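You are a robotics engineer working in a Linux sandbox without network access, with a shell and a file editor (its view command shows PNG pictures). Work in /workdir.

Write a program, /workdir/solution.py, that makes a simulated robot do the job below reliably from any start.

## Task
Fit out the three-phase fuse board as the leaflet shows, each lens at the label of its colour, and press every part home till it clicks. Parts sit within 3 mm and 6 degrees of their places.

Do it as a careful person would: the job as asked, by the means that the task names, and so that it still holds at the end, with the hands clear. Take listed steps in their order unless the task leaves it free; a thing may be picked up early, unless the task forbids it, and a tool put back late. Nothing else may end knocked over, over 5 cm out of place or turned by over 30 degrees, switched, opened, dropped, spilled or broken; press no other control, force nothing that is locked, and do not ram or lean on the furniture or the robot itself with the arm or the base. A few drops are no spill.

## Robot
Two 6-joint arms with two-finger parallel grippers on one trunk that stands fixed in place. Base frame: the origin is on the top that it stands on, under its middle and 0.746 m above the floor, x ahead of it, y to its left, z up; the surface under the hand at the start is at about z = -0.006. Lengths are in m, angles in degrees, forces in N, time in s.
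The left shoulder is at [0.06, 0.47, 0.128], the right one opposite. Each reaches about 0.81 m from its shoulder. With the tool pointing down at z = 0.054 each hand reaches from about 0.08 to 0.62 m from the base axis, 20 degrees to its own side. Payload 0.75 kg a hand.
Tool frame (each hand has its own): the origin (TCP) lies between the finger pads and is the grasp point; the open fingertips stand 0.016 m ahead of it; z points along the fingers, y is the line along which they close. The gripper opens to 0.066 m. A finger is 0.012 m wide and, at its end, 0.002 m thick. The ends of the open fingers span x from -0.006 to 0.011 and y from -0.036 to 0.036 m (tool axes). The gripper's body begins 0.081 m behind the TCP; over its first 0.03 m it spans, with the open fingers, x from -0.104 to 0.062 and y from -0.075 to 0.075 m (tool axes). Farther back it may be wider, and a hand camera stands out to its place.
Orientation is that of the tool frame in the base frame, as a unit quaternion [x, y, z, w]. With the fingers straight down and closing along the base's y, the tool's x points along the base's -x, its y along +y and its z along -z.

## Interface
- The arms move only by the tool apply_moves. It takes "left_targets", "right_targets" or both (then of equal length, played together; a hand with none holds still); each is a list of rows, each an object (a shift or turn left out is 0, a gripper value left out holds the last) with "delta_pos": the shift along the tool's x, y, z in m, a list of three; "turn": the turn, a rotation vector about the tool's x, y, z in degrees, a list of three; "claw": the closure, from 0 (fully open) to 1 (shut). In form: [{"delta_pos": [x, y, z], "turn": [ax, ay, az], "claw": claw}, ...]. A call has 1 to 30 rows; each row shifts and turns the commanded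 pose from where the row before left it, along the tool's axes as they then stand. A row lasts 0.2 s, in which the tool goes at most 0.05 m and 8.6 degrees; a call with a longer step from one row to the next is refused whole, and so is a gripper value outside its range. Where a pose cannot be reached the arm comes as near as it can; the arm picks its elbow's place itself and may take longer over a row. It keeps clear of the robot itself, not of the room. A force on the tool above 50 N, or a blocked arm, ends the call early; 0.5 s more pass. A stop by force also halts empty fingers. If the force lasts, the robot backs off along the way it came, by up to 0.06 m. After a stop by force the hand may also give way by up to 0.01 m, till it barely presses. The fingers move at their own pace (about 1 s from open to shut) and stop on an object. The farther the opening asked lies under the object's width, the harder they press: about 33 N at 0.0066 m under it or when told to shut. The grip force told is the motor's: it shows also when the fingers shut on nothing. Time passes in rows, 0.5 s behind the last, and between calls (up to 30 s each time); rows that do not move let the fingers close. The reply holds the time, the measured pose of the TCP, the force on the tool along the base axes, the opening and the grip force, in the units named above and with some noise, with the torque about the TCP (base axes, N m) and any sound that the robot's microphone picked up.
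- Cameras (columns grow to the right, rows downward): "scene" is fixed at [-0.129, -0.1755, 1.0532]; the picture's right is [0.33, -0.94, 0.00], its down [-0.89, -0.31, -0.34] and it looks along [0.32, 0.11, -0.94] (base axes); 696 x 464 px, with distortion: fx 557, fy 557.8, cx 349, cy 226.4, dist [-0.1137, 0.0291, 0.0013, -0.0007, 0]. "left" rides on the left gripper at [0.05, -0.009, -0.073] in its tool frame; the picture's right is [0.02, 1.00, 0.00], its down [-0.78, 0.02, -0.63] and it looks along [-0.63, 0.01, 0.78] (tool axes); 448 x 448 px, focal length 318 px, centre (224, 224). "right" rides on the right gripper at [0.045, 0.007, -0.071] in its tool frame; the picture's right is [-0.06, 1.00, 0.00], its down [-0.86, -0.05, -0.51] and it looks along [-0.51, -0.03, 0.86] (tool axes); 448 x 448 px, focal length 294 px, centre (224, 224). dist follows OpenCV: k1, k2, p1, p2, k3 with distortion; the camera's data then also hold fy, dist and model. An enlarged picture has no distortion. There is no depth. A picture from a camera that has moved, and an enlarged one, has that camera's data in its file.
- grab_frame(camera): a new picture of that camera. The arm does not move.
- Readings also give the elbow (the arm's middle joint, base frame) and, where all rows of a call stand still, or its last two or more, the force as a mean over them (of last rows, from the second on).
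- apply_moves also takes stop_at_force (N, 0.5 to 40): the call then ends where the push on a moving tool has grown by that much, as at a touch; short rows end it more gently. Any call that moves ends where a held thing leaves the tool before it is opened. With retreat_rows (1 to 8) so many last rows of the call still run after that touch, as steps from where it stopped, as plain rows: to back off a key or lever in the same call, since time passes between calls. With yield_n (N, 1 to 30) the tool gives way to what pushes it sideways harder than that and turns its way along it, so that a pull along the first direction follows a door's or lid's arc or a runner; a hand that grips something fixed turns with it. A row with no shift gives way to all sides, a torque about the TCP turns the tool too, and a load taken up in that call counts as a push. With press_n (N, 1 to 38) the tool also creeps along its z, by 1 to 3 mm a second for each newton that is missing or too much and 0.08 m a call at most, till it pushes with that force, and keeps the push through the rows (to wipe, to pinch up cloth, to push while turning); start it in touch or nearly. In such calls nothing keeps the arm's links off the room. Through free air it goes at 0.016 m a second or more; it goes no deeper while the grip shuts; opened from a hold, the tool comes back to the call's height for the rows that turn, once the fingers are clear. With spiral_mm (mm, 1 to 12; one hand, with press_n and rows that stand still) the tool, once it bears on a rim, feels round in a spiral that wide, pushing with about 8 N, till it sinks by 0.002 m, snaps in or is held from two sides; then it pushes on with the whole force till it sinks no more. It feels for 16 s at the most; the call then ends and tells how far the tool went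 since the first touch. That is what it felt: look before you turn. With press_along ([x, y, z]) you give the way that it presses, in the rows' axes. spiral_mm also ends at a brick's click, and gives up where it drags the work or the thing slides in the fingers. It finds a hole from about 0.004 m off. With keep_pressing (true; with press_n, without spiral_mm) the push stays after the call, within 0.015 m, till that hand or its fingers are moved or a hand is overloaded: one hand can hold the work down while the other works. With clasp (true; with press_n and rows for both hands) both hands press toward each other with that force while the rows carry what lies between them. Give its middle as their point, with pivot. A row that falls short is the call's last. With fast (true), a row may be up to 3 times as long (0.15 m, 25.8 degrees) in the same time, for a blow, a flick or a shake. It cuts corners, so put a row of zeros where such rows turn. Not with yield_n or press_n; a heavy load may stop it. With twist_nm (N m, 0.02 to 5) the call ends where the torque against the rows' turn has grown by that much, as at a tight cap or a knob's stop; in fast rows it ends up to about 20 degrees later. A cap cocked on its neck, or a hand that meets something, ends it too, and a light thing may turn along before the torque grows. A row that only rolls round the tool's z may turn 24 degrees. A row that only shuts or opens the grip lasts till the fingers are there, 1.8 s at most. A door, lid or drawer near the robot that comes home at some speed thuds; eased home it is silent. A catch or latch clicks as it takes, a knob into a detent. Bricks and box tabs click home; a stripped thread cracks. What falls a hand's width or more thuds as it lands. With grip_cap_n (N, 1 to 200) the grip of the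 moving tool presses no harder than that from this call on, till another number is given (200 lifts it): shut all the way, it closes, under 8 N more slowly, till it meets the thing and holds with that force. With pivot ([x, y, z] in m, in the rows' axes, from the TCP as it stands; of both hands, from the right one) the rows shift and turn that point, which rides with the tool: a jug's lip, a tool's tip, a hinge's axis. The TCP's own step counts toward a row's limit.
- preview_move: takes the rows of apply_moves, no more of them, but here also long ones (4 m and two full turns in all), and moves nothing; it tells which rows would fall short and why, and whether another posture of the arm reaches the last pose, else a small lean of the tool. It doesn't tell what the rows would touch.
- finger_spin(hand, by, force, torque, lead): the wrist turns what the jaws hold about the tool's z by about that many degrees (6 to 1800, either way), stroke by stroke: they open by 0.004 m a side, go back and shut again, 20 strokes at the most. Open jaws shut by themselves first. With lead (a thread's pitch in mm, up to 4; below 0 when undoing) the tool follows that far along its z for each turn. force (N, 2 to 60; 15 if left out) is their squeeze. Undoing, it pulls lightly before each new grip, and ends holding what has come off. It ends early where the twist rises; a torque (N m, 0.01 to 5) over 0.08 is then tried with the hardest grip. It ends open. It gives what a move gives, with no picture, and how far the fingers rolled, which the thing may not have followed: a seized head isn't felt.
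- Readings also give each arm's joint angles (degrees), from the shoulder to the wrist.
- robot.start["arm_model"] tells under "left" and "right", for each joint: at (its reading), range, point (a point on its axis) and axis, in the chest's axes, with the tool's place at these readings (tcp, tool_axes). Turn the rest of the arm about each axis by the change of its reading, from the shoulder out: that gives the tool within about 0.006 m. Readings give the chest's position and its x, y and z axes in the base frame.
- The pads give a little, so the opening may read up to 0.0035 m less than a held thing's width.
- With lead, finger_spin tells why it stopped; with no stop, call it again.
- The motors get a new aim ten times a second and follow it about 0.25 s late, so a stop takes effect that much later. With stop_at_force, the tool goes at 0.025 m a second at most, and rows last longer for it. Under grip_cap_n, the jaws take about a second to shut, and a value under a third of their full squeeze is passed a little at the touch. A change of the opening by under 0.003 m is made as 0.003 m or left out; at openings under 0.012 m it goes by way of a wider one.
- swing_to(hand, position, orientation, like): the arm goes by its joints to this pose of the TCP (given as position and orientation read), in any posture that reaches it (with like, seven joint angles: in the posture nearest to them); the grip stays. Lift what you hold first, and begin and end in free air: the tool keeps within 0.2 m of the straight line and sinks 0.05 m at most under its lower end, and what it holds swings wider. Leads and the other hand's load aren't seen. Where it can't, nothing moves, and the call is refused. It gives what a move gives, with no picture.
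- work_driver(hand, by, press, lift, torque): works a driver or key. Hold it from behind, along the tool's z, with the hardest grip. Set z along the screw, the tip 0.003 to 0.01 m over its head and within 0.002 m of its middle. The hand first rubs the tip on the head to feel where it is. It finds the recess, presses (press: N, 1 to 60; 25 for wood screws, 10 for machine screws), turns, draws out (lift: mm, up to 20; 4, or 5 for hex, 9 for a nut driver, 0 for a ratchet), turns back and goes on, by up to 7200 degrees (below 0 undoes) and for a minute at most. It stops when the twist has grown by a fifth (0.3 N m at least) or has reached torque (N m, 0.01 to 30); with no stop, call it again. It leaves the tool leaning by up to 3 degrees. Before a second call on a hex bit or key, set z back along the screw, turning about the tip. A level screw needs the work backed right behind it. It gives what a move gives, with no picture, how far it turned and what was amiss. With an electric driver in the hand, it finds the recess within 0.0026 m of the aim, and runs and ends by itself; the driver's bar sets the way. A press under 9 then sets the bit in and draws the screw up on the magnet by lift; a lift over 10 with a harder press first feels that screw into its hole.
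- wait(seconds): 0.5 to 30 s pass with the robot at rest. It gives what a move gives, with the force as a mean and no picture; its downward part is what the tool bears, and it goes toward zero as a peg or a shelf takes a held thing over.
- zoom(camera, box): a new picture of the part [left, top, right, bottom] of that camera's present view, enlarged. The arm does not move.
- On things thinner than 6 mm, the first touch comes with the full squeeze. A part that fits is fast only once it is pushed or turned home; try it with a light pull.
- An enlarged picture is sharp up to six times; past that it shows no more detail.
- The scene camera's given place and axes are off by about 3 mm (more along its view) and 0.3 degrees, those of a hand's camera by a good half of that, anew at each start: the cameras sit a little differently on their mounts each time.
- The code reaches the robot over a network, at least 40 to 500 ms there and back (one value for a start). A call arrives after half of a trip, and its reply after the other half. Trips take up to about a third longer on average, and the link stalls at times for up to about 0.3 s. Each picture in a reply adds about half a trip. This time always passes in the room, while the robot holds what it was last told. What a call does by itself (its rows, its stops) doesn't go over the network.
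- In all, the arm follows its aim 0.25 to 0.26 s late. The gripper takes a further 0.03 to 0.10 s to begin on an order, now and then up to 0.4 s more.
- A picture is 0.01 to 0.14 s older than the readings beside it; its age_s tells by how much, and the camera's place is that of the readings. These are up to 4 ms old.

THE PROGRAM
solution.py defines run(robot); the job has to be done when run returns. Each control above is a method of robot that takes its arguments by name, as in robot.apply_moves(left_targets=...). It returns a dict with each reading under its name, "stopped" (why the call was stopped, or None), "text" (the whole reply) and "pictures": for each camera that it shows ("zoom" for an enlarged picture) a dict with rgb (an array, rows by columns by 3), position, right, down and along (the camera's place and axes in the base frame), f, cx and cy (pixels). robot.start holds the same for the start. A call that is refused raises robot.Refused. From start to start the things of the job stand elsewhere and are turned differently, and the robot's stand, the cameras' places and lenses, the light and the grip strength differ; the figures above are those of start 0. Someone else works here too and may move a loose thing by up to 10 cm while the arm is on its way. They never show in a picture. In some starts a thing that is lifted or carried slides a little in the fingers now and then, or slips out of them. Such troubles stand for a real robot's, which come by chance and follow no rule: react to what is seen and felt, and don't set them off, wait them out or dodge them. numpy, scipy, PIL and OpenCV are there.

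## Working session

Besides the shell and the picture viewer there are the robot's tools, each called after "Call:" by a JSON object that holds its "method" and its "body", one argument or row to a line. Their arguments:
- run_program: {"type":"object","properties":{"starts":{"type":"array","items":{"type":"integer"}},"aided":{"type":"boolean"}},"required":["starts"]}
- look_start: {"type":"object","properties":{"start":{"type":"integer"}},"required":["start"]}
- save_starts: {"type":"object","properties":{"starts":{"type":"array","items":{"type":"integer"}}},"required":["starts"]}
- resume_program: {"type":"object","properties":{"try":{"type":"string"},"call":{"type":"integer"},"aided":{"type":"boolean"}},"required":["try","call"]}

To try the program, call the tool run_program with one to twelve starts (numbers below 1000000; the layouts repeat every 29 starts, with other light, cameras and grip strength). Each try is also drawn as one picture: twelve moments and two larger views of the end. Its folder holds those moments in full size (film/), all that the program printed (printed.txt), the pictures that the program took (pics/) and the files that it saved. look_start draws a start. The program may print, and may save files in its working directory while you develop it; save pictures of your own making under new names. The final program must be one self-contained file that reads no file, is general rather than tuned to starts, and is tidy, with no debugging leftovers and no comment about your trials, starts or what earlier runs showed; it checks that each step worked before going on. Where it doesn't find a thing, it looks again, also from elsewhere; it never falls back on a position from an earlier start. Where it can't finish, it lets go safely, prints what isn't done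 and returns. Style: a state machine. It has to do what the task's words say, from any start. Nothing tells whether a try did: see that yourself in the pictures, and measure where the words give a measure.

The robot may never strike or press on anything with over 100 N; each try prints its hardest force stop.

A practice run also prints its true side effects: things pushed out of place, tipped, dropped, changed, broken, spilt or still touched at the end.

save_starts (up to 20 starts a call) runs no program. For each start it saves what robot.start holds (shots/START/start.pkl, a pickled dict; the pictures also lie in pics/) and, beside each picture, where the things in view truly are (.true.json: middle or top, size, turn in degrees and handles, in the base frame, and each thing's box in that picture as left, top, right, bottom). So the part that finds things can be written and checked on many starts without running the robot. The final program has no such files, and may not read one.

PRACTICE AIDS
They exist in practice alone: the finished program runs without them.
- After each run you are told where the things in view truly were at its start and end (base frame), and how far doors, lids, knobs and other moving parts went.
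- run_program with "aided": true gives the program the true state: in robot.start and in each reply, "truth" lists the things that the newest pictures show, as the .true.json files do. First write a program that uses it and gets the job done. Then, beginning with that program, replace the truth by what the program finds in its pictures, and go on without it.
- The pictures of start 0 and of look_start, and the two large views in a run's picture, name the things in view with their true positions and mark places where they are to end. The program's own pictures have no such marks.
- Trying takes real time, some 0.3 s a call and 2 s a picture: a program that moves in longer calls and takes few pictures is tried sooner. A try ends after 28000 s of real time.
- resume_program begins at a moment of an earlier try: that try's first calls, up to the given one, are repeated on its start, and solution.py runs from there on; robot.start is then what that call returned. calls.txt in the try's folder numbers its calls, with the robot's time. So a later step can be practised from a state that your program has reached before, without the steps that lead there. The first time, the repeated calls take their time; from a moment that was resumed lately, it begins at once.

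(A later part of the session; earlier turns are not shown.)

```bash
cd /workdir && wc -l src/*.py exp/*.py && cat src/a_geom.py src/b_shape.py src/c_models.py
```

```text
   93 src/a_geom.py
   98 src/b_shape.py
   63 src/c_models.py
  195 src/d_view.py
   77 src/e_kin.py
  157 src/f_arm.py
   28 exp/cal.py
   28 exp/cal2.py
   72 exp/common.py
   20 exp/e1.py
   15 exp/e2.py
   39 exp/e3.py
   29 exp/e4.py
   35 exp/e5.py
   50 exp/fing.py
   13 exp/fr.py
   48 exp/geo.py
   41 exp/geo2.py
   10 exp/kit.py
  104 exp/lib0.py
 1215 total
"""Fits out the three-phase fuse board: bases, lamp bodies, carriers, lenses."""
import itertools

import cv2
import numpy as np
from scipy.spatial import ConvexHull
from scipy.spatial.transform import Rotation

MM = 0.001
X, Y, Z = np.eye(3)


# ---------------------------------------------------------------- poses

def rot(vector):
    """Rotation matrix (or matrices) of a rotation vector in degrees."""
    return Rotation.from_rotvec(np.asarray(vector, float), degrees=True).as_matrix()


def rotvec(T):
    """Rotation vector in degrees of a pose or a rotation matrix."""
    return Rotation.from_matrix(T[..., :3, :3]).as_rotvec(degrees=True)


def pose(R=np.eye(3), p=(0, 0, 0)):
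    R, p = np.asarray(R, float), np.asarray(p, float)
    T = np.zeros(np.broadcast_shapes(R.shape[:-2], p.shape[:-1]) + (4, 4))
    T[..., :3, :3], T[..., :3, 3], T[..., 3, 3] = R, p, 1
    return T


def shift(p):
    return pose(p=p)


def turn(vector):
    return pose(rot(vector))


def inv(T):
    return np.linalg.inv(T)


def apply(T, points):
    """Points mapped by a pose, or by each of a stack of poses."""
    moved = np.asarray(points) @ np.swapaxes(T[..., :3, :3], -1, -2)
    return moved + (T[..., None, :3, 3] if np.ndim(points) > 1 else T[..., :3, 3])


def norm(v):
    return np.linalg.norm(v, axis=-1)


def unit(v):
    return v / np.maximum(norm(v), 1e-12)[..., None]


def angle(a, b):
    return np.degrees(np.arccos(np.clip(np.sum(unit(a) * unit(b), -1), -1, 1)))


def skew(v):
    return np.cross(np.eye(3), v)


def between(A, B, fractions):
    """Poses on the straight way from A to B."""
    f = np.asarray(fractions, float)[:, None]
    return pose(A[:3, :3] @ rot(f * rotvec(inv(A) @ B)), A[:3, 3] + f * (B[:3, 3] - A[:3, 3]))


def difference(A, B):
    """Shift (m) and turn (rad) about its own origin that bring pose B to pose A."""
    return np.r_[A[:3, 3] - B[:3, 3], np.radians(rotvec(A[:3, :3] @ B[:3, :3].T))]


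def nudged(T, step):
    """The pose T after a shift and turn as difference() gives them."""
    return pose(rot(np.degrees(step[3:])) @ T[:3, :3], T[:3, 3] + step[:3])


def aligning(a, b):
    """The least rotation that turns direction a into direction b."""
    axis = np.cross(a, b)
    if norm(axis) < 1e-9:
        axis = np.cross(a, [0.3, 0.5, 0.8])
    return rot(unit(axis) * angle(a, b))


def certainty(metres, degrees):
    """Information matrix of a pose that is known that well."""
    sigma = np.r_[np.broadcast_to(metres, 3), np.radians(np.broadcast_to(degrees, 3))]
    return np.diag(sigma ** -2.0)


# ---------------------------------------------------------------- shapes

WHITE, BRASS, BLACK, STEEL, GLASS, BROWN, HOLE, LABEL, WOOD, GREEN = range(10)


def circle(radius, z, x=0.0, y=0.0, n=28):
    a = np.arange(n) * 2 * np.pi / n
    return np.c_[x + radius * np.cos(a), y + radius * np.sin(a), np.full(n, z)]


def oblong(length, width, z, x=0.0, y=0.0, radius=0.0):
    """Outline of a level rectangle with rounded corners."""
    points = []
    for k, (sx, sy) in enumerate([(1, 1), (-1, 1), (-1, -1), (1, -1)]):
        for a in np.radians(90 * k + np.linspace(0, 90, 4 if radius else 1)):
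            points.append([x + sx * (length / 2 - radius) + radius * np.cos(a),
                           y + sy * (width / 2 - radius) + radius * np.sin(a), z])
    return np.array(points)


def block(length, width, low, high, x=0.0, y=0.0, radius=0.0, bevel=0.0):
    rings = [oblong(length, width, z, x, y, radius) for z in (low, high - bevel)]
    if bevel:
        rings.append(oblong(length - 2 * bevel, width - 2 * bevel, high, x, y, radius - bevel))
    return np.vstack(rings)


def lathe(profile, x=0.0, y=0.0, n=28):
    return np.vstack([circle(radius, z, x, y, n) for radius, z in profile])


class Shape:
    """A rigid thing made of convex solids, with flat marks on level faces (given in mm).

    A solid is (points, material); a mark is (outline, material, side), with side +1 for a
    mark that is seen from above and -1 for one that is seen from below.
    """

    def __init__(self, solids, marks=(), scale=1.0, spacing=1.5):
        k = scale * MM
        self.corners, self.planes, self.materials = [], [], []
        self.marks = [(np.asarray(outline) * k, material, side) for outline, material, side in marks]
        edges = []
        for points, material in solids:
            hull = ConvexHull(np.asarray(points, float))
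            normals = hull.equations[:, :3]
            self.corners.append(hull.points[hull.vertices] * k)
            self.planes.append(np.unique(hull.equations.round(5), axis=0) * [1, 1, 1, k])
            self.materials.append(material)
            for face, slot in np.argwhere(hull.neighbors > np.arange(len(normals))[:, None]):
                one, two = normals[face], normals[hull.neighbors[face, slot]]
                if one @ two < 0.99999:
                    a, b = hull.points[np.delete(hull.simplices[face], slot)]
                    edges.append((a, b, one, two, one + two, material, len(self.planes) - 1))
        for outline, material, side in marks:
            for a, b in zip(outline, np.roll(outline, -1, 0)):
                edges.append((a, b, side * Z, 0 * Z, np.cross(b - a, Z), material, -1))
        a, b, one, two, out, material, owner = map(np.array, zip(*edges))
        counts = np.maximum(1, np.round(norm(b - a) / spacing)).astype(int)
        which = np.repeat(np.arange(len(a)), counts)
        along = np.concatenate([(np.arange(n) + 0.5) / n for n in counts])
        self.point = (a[which] + along[:, None] * (b - a)[which]) * k
        self.tangent = ((b - a) / counts[:, None])[which] * k
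        self.faces = np.stack([one[which], two[which]])
        self.outward, self.material, self.owner = out[which], material[which], owner[which]
        everything = np.vstack(self.corners)
        self.hull = everything[ConvexHull(everything).vertices]
        self.middle = (everything.min(0) + everything.max(0)) / 2
        self.radius = norm(everything - self.middle).max()

    def hits(self, eye, points):
        """For each solid, where the rays from eye (0) through the points (1) enter it."""
        entries = np.full((len(self.planes), len(points)), np.inf)
        rays = points - eye
        directions = unit(rays)
        for entry, planes, corners in zip(entries, self.planes, self.corners):
            middle = corners.mean(0)
            near = np.flatnonzero(norm(np.cross(directions, middle - eye)) < norm(corners - middle).max())
            height = planes[:, :3] @ eye + planes[:, 3]
            slope = rays[near] @ planes[:, :3].T + 1e-15
            t = -height / slope
            enter = np.where(slope < 0, t, 0).max(1, initial=0)
            leave = np.where(slope > 0, t, np.inf).min(1, initial=np.inf)
            entry[near] = np.where(enter < leave, enter, np.inf)
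        return entries

    def outline(self, eye):
        """Edge samples that show from eye, and the material behind each (-1: none of its own)."""
        facing = np.sum(self.faces * unit(eye - self.point), -1)
        index = np.flatnonzero(np.where(self.owner < 0, facing[0] > 0.15, facing[0] * facing[1] < 0))
        entries = self.hits(eye, self.point[index])
        entries[np.arange(len(entries))[:, None] == self.owner[index]] = np.inf
        first = entries.min(0)
        behind = np.where(np.isfinite(first), np.array(self.materials)[entries.argmin(0)], -1)
        shows = (1 - first) * norm(eye - self.point[index]) < 0.3 * MM
        return index[shows], behind[shows]


# ---------------------------------------------------------------- the kit (mm, at scale 1)
# The board's frame lies in the middle of its top, x toward the labels. A part's frame lies in
# the face that it is seated on, with the board's axes once it is fitted.

COLUMNS = (72, 0, -72)
FUSE_ROW, LAMP_ROW, LABEL_ROW = -28, 52, 80.5
MAT_LEVEL, TABLE_LEVEL = -42, -54
SIDES = (-1, 1)


def part_shapes(scale):
    base = Shape([(block(78, 36, 0, 24, radius=4, bevel=1.5), WHITE)]
                 + [(lathe([(2.9, -9), (2.9, 0)], x=26 * k, n=12), BRASS) for k in SIDES],
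                 [(oblong(14.8, 4.8, 24, x=20 * k), HOLE, 1) for k in SIDES]
                 + [(circle(3, 24, x=33 * k, n=14), BRASS, 1) for k in SIDES], scale)
    carrier = Shape([(block(60, 30, 0, 10, radius=4, bevel=1.5), WHITE),
                     (block(50, 18, 10, 26, radius=5.5, bevel=2.3), WHITE)]
                    + [(block(14, 4, -13, 0, x=20 * k), BRASS) for k in SIDES], [], scale)
    lamp = Shape([(lathe([(10.9, -24), (10.9, 0)]), BLACK),
                  (lathe([(19, 0), (19, 8), (18, 9)]), BLACK),
                  (lathe([(12, 9), (12, 16), (11, 17)]), STEEL),
                  (lathe([(6, 17), (6, 18.5), (3.5, 21)], n=16), STEEL)], [], scale)
    dome = [(16.5 * np.cos(a), 13 + 12 * np.sin(a)) for a in np.radians([0, 15, 30, 45, 60, 75, 88])]
    lens = Shape([(lathe([(16.5, 0)] + dome), GLASS)], [(circle(12.4, 0), GLASS, -1)], scale)
    return {"base": base, "lamp": lamp, "carrier": carrier, "lens": lens}


def board_shape(scale):
    marks = [(oblong(180, 240, 0, radius=6), BROWN, 1)]
    for y in COLUMNS:
        marks += [(circle(11.3, 0, LAMP_ROW, y), HOLE, 1), (oblong(11, 40, 0, LABEL_ROW, y), LABEL, 1)]
        marks += [(circle(3.3, 0, FUSE_ROW + 26 * k, y, n=12), HOLE, 1) for k in SIDES]
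    return Shape([(block(176, 236, MAT_LEVEL, 0, radius=4), WOOD)], marks, scale, spacing=2.5)


def kit_shape(scale):
    solids = [(block(270, 760, TABLE_LEVEL, MAT_LEVEL, radius=8), GREEN)]
    for y, k in itertools.product((200, 268, 336), SIDES):
        solids += [(block(64, 5, MAT_LEVEL, MAT_LEVEL + 11, 52, y + 8.5 * k), WOOD),
                   (block(48, 5, MAT_LEVEL, MAT_LEVEL + 15, -62, y + 7.5 * k), WOOD)]
    solids += [(block(6, 196, MAT_LEVEL, MAT_LEVEL + 26, 52 + 15 * k, -260), WOOD) for k in SIDES]
    return Shape(solids, [], scale, spacing=5)


# ---------------------------------------------------------------- the gripper (mm, tool frame)

def frustum(*levels):
    """Corners of a solid given as (z, x from, x to, y from, y to) at some levels."""
    return np.array([(x, y, z) for z, x0, x1, y0, y1 in levels for x in (x0, x1) for y in (y0, y1)], float)


FINGER = (frustum((17, -2, 7.5, 0, 1.5), (-35, -22, 19, 5.4, 24)),
          frustum((-35, -22, 19, 5.4, 24), (-43, -25, 26.5, 6.5, 26), (-50, -26, 28, 7, 27), (-56, -24, 25, 7, 27)))


def finger_solids(opening):
    return [(points + [0, opening / MM / 2, 0]) * [1, k, 1] for points in FINGER for k in SIDES]


def finger_shape(opening):
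    return Shape([(points, BLACK) for points in finger_solids(opening)], spacing=2.5)
```

```bash
cd /workdir && cat src/d_view.py src/e_kin.py
```

```text
# ---------------------------------------------------------------- pictures

class View:
    """A picture without distortion, with its camera's pose T and what stands before the lens."""

    def __init__(self, picture, T=None):
        axes = np.c_[picture["right"], picture["down"], picture["along"]]
        self.T = pose(Rotation.from_matrix(axes).as_matrix(), picture["position"]) if T is None else T
        self.f = picture["f"]
        self.centre = np.array([picture["cx"], picture["cy"]]) - 0.5
        self.rgb = cv2.GaussianBlur(np.asarray(picture["rgb"], np.float32), (0, 0), 0.8)
        self.size = np.array(self.rgb.shape[1::-1])
        self.covered = np.zeros(self.rgb.shape[:2], np.uint8)

    def project(self, points):
        local = (points - self.T[:3, 3]) @ self.T[:3, :3]
        return self.centre + self.f * local[..., :2] / np.maximum(local[..., 2:], 0.002)

    def rays(self, pixels):
        flat = (np.asarray(pixels, float) - self.centre) / self.f
        return unit(np.concatenate([flat, np.ones_like(flat[..., :1])], -1) @ self.T[:3, :3].T)

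    def on_level(self, pixels, height):
        """Where the pixels' rays meet a level plane."""
        rays = self.rays(pixels)
        return self.T[:3, 3] + rays * (height - self.T[2, 3]) / np.minimum(rays[..., 2:], -1e-3)

    def silhouette(self, shape, T, grow=0):
        mask = np.zeros_like(self.covered)
        for corners in shape.corners:
            points = apply(T, corners)
            if ((points - self.T[:3, 3]) @ self.T[:3, 2]).max() > 0.01:
                pixels = np.round(self.project(points) * 4).astype(np.int32)
                cv2.fillConvexPoly(mask, cv2.convexHull(pixels), 1, shift=2)
        return grown(mask, grow)

    def free(self, pixels, covered):
        """Which pixels lie in the picture and are not covered."""
        inside = np.all((pixels > 2) & (pixels < self.size - 3), -1)
        u, v = np.clip(np.round(pixels), 0, self.size - 1).astype(int).T
        return inside & (covered[v, u] == 0)


def grown(mask, pixels):
    size = 2 * int(round(abs(pixels))) + 1
    kernel = cv2.getStructuringElement(cv2.MORPH_ELLIPSE, (size, size))
    return cv2.dilate(mask, kernel) if pixels > 0 else cv2.erode(mask, kernel)


def sample(image, pixels):
    """The image's values at a two-dimensional array of pixel positions."""
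    return cv2.remap(image, np.ascontiguousarray(pixels, np.float32), None, cv2.INTER_LINEAR,
                     borderMode=cv2.BORDER_REPLICATE)


class Edges:
    """The edges that a picture has near a shape's outline, up to reach pixels across it."""

    def __init__(self, shape, T, view, covered, reach):
        self.view = view
        index, behind = shape.outline(apply(inv(T), view.T[:3, 3]))
        world = apply(T, shape.point[index])
        pixels = view.project(world)
        keep = view.free(pixels, covered) & ((world - view.T[:3, 3]) @ view.T[:3, 2] > 0.01)
        index, behind, world, self.pixels = index[keep], behind[keep], world[keep], pixels[keep]
        self.count = len(index)
        if not self.count:
            return
        self.index, self.points = index, shape.point[index]
        along = view.project(world + shape.tangent[index] @ T[:3, :3].T) - self.pixels
        out = view.project(world + 1e-5 * shape.outward[index] @ T[:3, :3].T) - self.pixels
        across = unit(along[:, ::-1] * [1, -1])
        self.across = across * np.where(np.sum(across * out, 1) < 0, -1, 1)[:, None]
        material = shape.material[index]
        self.faint = behind == material
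        self.length = np.minimum(norm(along), 12) * np.where(self.faint, 0.3, 1)

        steps = np.arange(-int(reach) - 3, int(reach) + 4)
        line = self.pixels[:, None] + steps[None, :, None] * self.across[:, None]
        aside = (unit(along) * np.clip(norm(along) / 3, 1, 3)[:, None])[:, None]
        profile = sum(sample(view.rgb, line + k * aside) for k in (-1, 0, 1)) / 3
        change = profile[:, 2:] - profile[:, :-2]
        lighter = change.mean(2)
        step = np.sqrt(lighter ** 2 + 2 * np.sum((change - lighter[..., None]) ** 2, 2))
        before, peak, after = step[:, :-2], step[:, 1:-1], step[:, 2:]
        self.offset = steps[2:-2] + np.clip(
            0.5 * (after - before) / np.maximum(2 * peak - before - after, 1e-6), -0.5, 0.5)
        contrast = peak / (profile[:, 2:-2].mean(2) + 40)
        strength = np.where((peak >= before) & (peak > after), np.clip((contrast - 0.025) / 0.12, 0, 1), 0)
        strength *= np.sqrt(peak / np.maximum(cv2.dilate(peak, np.ones((1, 7), np.uint8)), 1e-6))
        paler = profile[:, 3:-1].min(2) > profile[:, 1:-3].min(2)
        dark = np.isin(material, (HOLE, BLACK)) | (material == BRASS) & (behind == WHITE)
        pale = np.isin(material, (WHITE, STEEL))
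        wrong = np.where(paler, pale[:, None], dark[:, None]) & ~self.faint[:, None]
        self.strength = strength * np.where(wrong, 0.3, 1)

    def match(self, T, spread):
        """For each sample: the way to its likeliest edge in pixels, and how much that counts."""
        moved = np.sum((self.view.project(apply(T, self.points)) - self.pixels) * self.across, 1)
        miss = self.offset - moved[:, None]
        likely = self.strength / (1 + (miss / spread) ** 2) ** 2
        best = np.arange(self.count), likely.argmax(1)
        return miss[best], likely[best]

    def slopes(self, T):
        """How the samples move across their edges as the shape shifts and turns."""
        world = apply(T, self.points)
        axes = self.view.T[:3, :3]
        local = (world - self.view.T[:3, 3]) @ axes
        depth = local[:, 2:]
        pull = np.c_[self.across, -np.sum(self.across * local[:, :2] / depth, 1)] * self.view.f / depth @ axes.T
        return np.c_[pull, np.cross(world - T[:3, 3], pull)]


class Fit:
    """A shape's pose as refined on the edges in some pictures.

    T is the pose, information what the pictures tell of it, support the share of the outline
    that lies on edges and seen the outline's length in pixels.
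    """

    def __init__(self, shape, T, views, prior, reaches=(10, 5, 3), covered=None, expected=None):
        expected = T if expected is None else expected
        covered = covered or [view.covered for view in views]
        self.support, self.seen, self.information = 0.0, 0.0, np.zeros((6, 6))
        for reach in reaches:
            found = [Edges(shape, T, view, mask, reach) for view, mask in zip(views, covered)]
            found = [edges for edges in found if edges.count]
            for spread in np.geomspace(reach, max(reach / 2.5, 1.0), 4):
                self.information, pull = np.zeros((6, 6)), prior @ difference(expected, T)
                for edges in found:
                    miss, likely = edges.match(T, spread)
                    slopes = edges.slopes(T)
                    weighted = slopes.T * (likely * edges.length / (6 * spread ** 2))
                    self.information += weighted @ slopes
                    pull += weighted @ miss
                T = nudged(T, np.linalg.solve(self.information + prior, pull))
        self.T, self.edges = T, found
        self.seen = sum(edges.length.sum() for edges in found)
        if found:
            self.support = sum(edges.length @ np.minimum(1, 2 * edges.match(T, 2.0)[1]) for edges in found) / self.seen


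BEARINGS = 16


def edge_maps(rgb, spread):
    """For each bearing, how near each pixel is to an edge across which it gets darker that way."""
    rgb = np.sqrt(rgb + 10)
    gx, gy = (cv2.Sobel(rgb, cv2.CV_32F, *order, scale=0.125) for order in ((1, 0), (0, 1)))
    strongest = (gx ** 2 + gy ** 2).argmax(2)[..., None]
    pale = rgb.min(2)
    gx, gy = (np.take_along_axis(g, strongest, 2)[..., 0] for g in (gx, gy))
    sense = np.where(gx * cv2.Sobel(pale, cv2.CV_32F, 1, 0) + gy * cv2.Sobel(pale, cv2.CV_32F, 0, 1) > 0, -1, 1)
    size = np.hypot(gx, gy) + 1e-6
    crest = (size / cv2.dilate(size, np.ones((3, 3), np.uint8))) ** 2
    weight = np.clip((size - 0.06) / 0.25, 0, 1) * crest
    maps = []
    for a in np.arange(BEARINGS) * 2 * np.pi / BEARINGS:
        match = (weight * np.maximum(sense * (gx * np.cos(a) + gy * np.sin(a)) / size, 0) ** 6).astype(np.float32)
        maps.append(cv2.blur(grown(match, spread), (3, 3)))
    return np.array(maps)


def bearing(across):
    return np.round(np.arctan2(across[..., 1], across[..., 0]) * BEARINGS / 2 / np.pi).astype(int) % BEARINGS


def coarse_poses(shape, T, view, covered, shift_px, turn_deg, zoom=0.0, count=3):
    """Poses near T, shifted, turned and scaled in the picture, at which the outline meets most edges."""
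    edges = Edges(shape, T, view, covered, 0)
    if edges.count < 10:
        return [T]
    k = min(1.0, 16 / shift_px)
    maps = edge_maps(cv2.resize(view.rgb, None, fx=k, fy=k, interpolation=cv2.INTER_AREA), 1)
    maps = np.maximum(maps, np.roll(maps, BEARINGS // 2, 0))
    reach, pad = int(shift_px * k), 80
    windows = np.lib.stride_tricks.sliding_window_view(
        np.pad(maps, ((0, 0), (pad, pad), (pad, pad))), (2 * reach + 1,) * 2, (1, 2))
    middle = edges.pixels.mean(0)
    arms = (edges.pixels - middle) @ [1, 1j]
    step = 3 / (k * np.abs(arms).max())
    turns, sizes = (step * np.arange(-n, n + 1) for n in np.round(np.array([np.radians(turn_deg), zoom]) / step))
    found = []
    for a, size in itertools.product(turns, np.exp(sizes)):
        spots = (arms * size * np.exp(1j * a) + middle @ [1, 1j] + 0.5 + 0.5j) * k + (pad - reach) * (1 + 1j)
        score = np.tensordot(edges.length, windows[bearing(edges.across), spots.imag.astype(int), spots.real.astype(int)], 1)
        v, u = np.unravel_index(score.argmax(), score.shape)
        found.append((score[v, u], a, size, (u - reach) / k, (v - reach) / k))
    eye, ray = view.T[:3, 3], view.rays(middle)
    distance = norm(apply(T, edges.points) - eye).mean()
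    return [pose(aligning(ray, view.rays(middle + (u, v))) @ rot(np.degrees(a) * ray), eye)
            @ shift(ray * distance * (1 / size - 1) - eye) @ T for _, a, size, u, v in sorted(found)[::-1][:count]]


# ---------------------------------------------------------------- kinematics

DOWN = np.diag([-1.0, 1.0, -1.0])
LINK_TO_TOOL = np.array([[0, 0, 1.0], [0, 1, 0], [-1, 0, 0]])


def about(axis, degrees):
    return rot(np.asarray(degrees, float)[..., None] * axis)


class Kinematics:
    """One arm's six joints (degrees): waist, shoulder, elbow, forearm roll, wrist bend, tool roll."""

    LIVE = [0, 1, 3, 4, 5, 6]

    def __init__(self, model, chest):
        point, axis, at = (np.array(model[key])[self.LIVE] for key in ("point", "axis", "at"))
        upper, fore, hand = point[2] - point[1], point[4] - point[2], model["tcp"] - point[4]
        self.shoulder = point[1] + chest
        self.lengths = norm(np.array([upper, fore, hand]))
        self.sign = np.sign([axis[0, 2], 1, 1, axis[3] @ fore, 1, axis[5] @ hand])
        self.crook = np.degrees(np.arctan2(upper @ np.cross(axis[1], Z), upper[2])) - at[1]
        self.limits = np.array(model["range"])[self.LIVE]

    def chain(self, q):
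        """The tool's pose, and a point on each joint's axis and that axis."""
        q = np.asarray(q, float)
        waist = about(Z, q[..., 0])
        upper = waist @ about(Y, q[..., 1] + self.crook - 90)
        fore = waist @ about(Y, q[..., 1] + q[..., 2] - 90) @ about(X, q[..., 3])
        hand = fore @ about(Y, q[..., 4]) @ about(X, q[..., 5])
        elbow = self.shoulder + self.lengths[0] * upper[..., 0]
        wrist = elbow + self.lengths[1] * fore[..., 0]
        shoulder = np.broadcast_to(self.shoulder, elbow.shape)
        points = np.stack([shoulder, shoulder, elbow, wrist, wrist, wrist], -2)
        axes = np.stack([waist[..., 2], waist[..., 1], waist[..., 1], fore[..., 0], fore[..., 1], hand[..., 0]], -2)
        return pose(hand @ LINK_TO_TOOL, wrist + self.lengths[2] * hand[..., 0]), points, axes

    def tool(self, q):
        return self.chain(q)[0]

    def jacobian(self, q):
        T, points, axes = self.chain(q)
        return np.c_[np.cross(axes, T[:3, 3] - points), axes].T

    def gravity(self, q):
        """The torques (N m) with which the arm's weight pulls on its joints."""
        T, points, axes = self.chain(q)
        elbow, wrist = points[..., 2, :], points[..., 3, :]
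        weights = ((7.8, 0.3 * self.shoulder + 0.7 * elbow, 2), (7.2, 0.37 * elbow + 0.63 * wrist, 3),
                   (9.0, apply(T, np.array([-0.004, 0, -0.11])), 6))
        return sum(-weight * np.cross(axes, place[..., None, :] - points)[..., 2] * (np.arange(6) < joints)
                   for weight, place, joints in weights)

    def joints(self, T):
        """Joint angles for tool poses, and how many degrees they keep from any limit or dead point."""
        upper, fore, hand = self.lengths
        wrist = T[..., :3, 3] - hand * T[..., :3, 2] - self.shoulder
        span = norm(wrist)
        lift = np.degrees(np.arccos(np.clip((upper ** 2 + span ** 2 - fore ** 2) / (2 * upper * span), -1, 1)))
        bend = np.degrees(np.arccos(np.clip((span ** 2 - upper ** 2 - fore ** 2) / (2 * upper * fore), -1, 1)))
        waist = np.degrees(np.arctan2(wrist[..., 1], wrist[..., 0]))
        shoulder, elbow = angle(wrist, Z) - lift - self.crook, bend + self.crook
        forearm = about(Z, waist) @ about(Y, shoulder + elbow - 90)
        M = np.swapaxes(forearm, -1, -2) @ T[..., :3, :3] @ LINK_TO_TOOL.T
        q = np.stack([waist, shoulder, elbow,
                      np.degrees(np.arctan2(M[..., 1, 0], -M[..., 2, 0])),
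                      np.degrees(np.arccos(np.clip(M[..., 0, 0], -1, 1))),
                      np.degrees(np.arctan2(M[..., 0, 1], M[..., 0, 2]))], -1)
        room = np.minimum(q - self.limits[:, 0], self.limits[:, 1] - q).min(-1)
        return q, np.minimum(room, np.minimum(bend - 18, q[..., 4] - 5))

    def as_read(self, q):
        """The seven joint angles as the robot names them."""
        return np.insert(q * self.sign, 2, 0).tolist()
```

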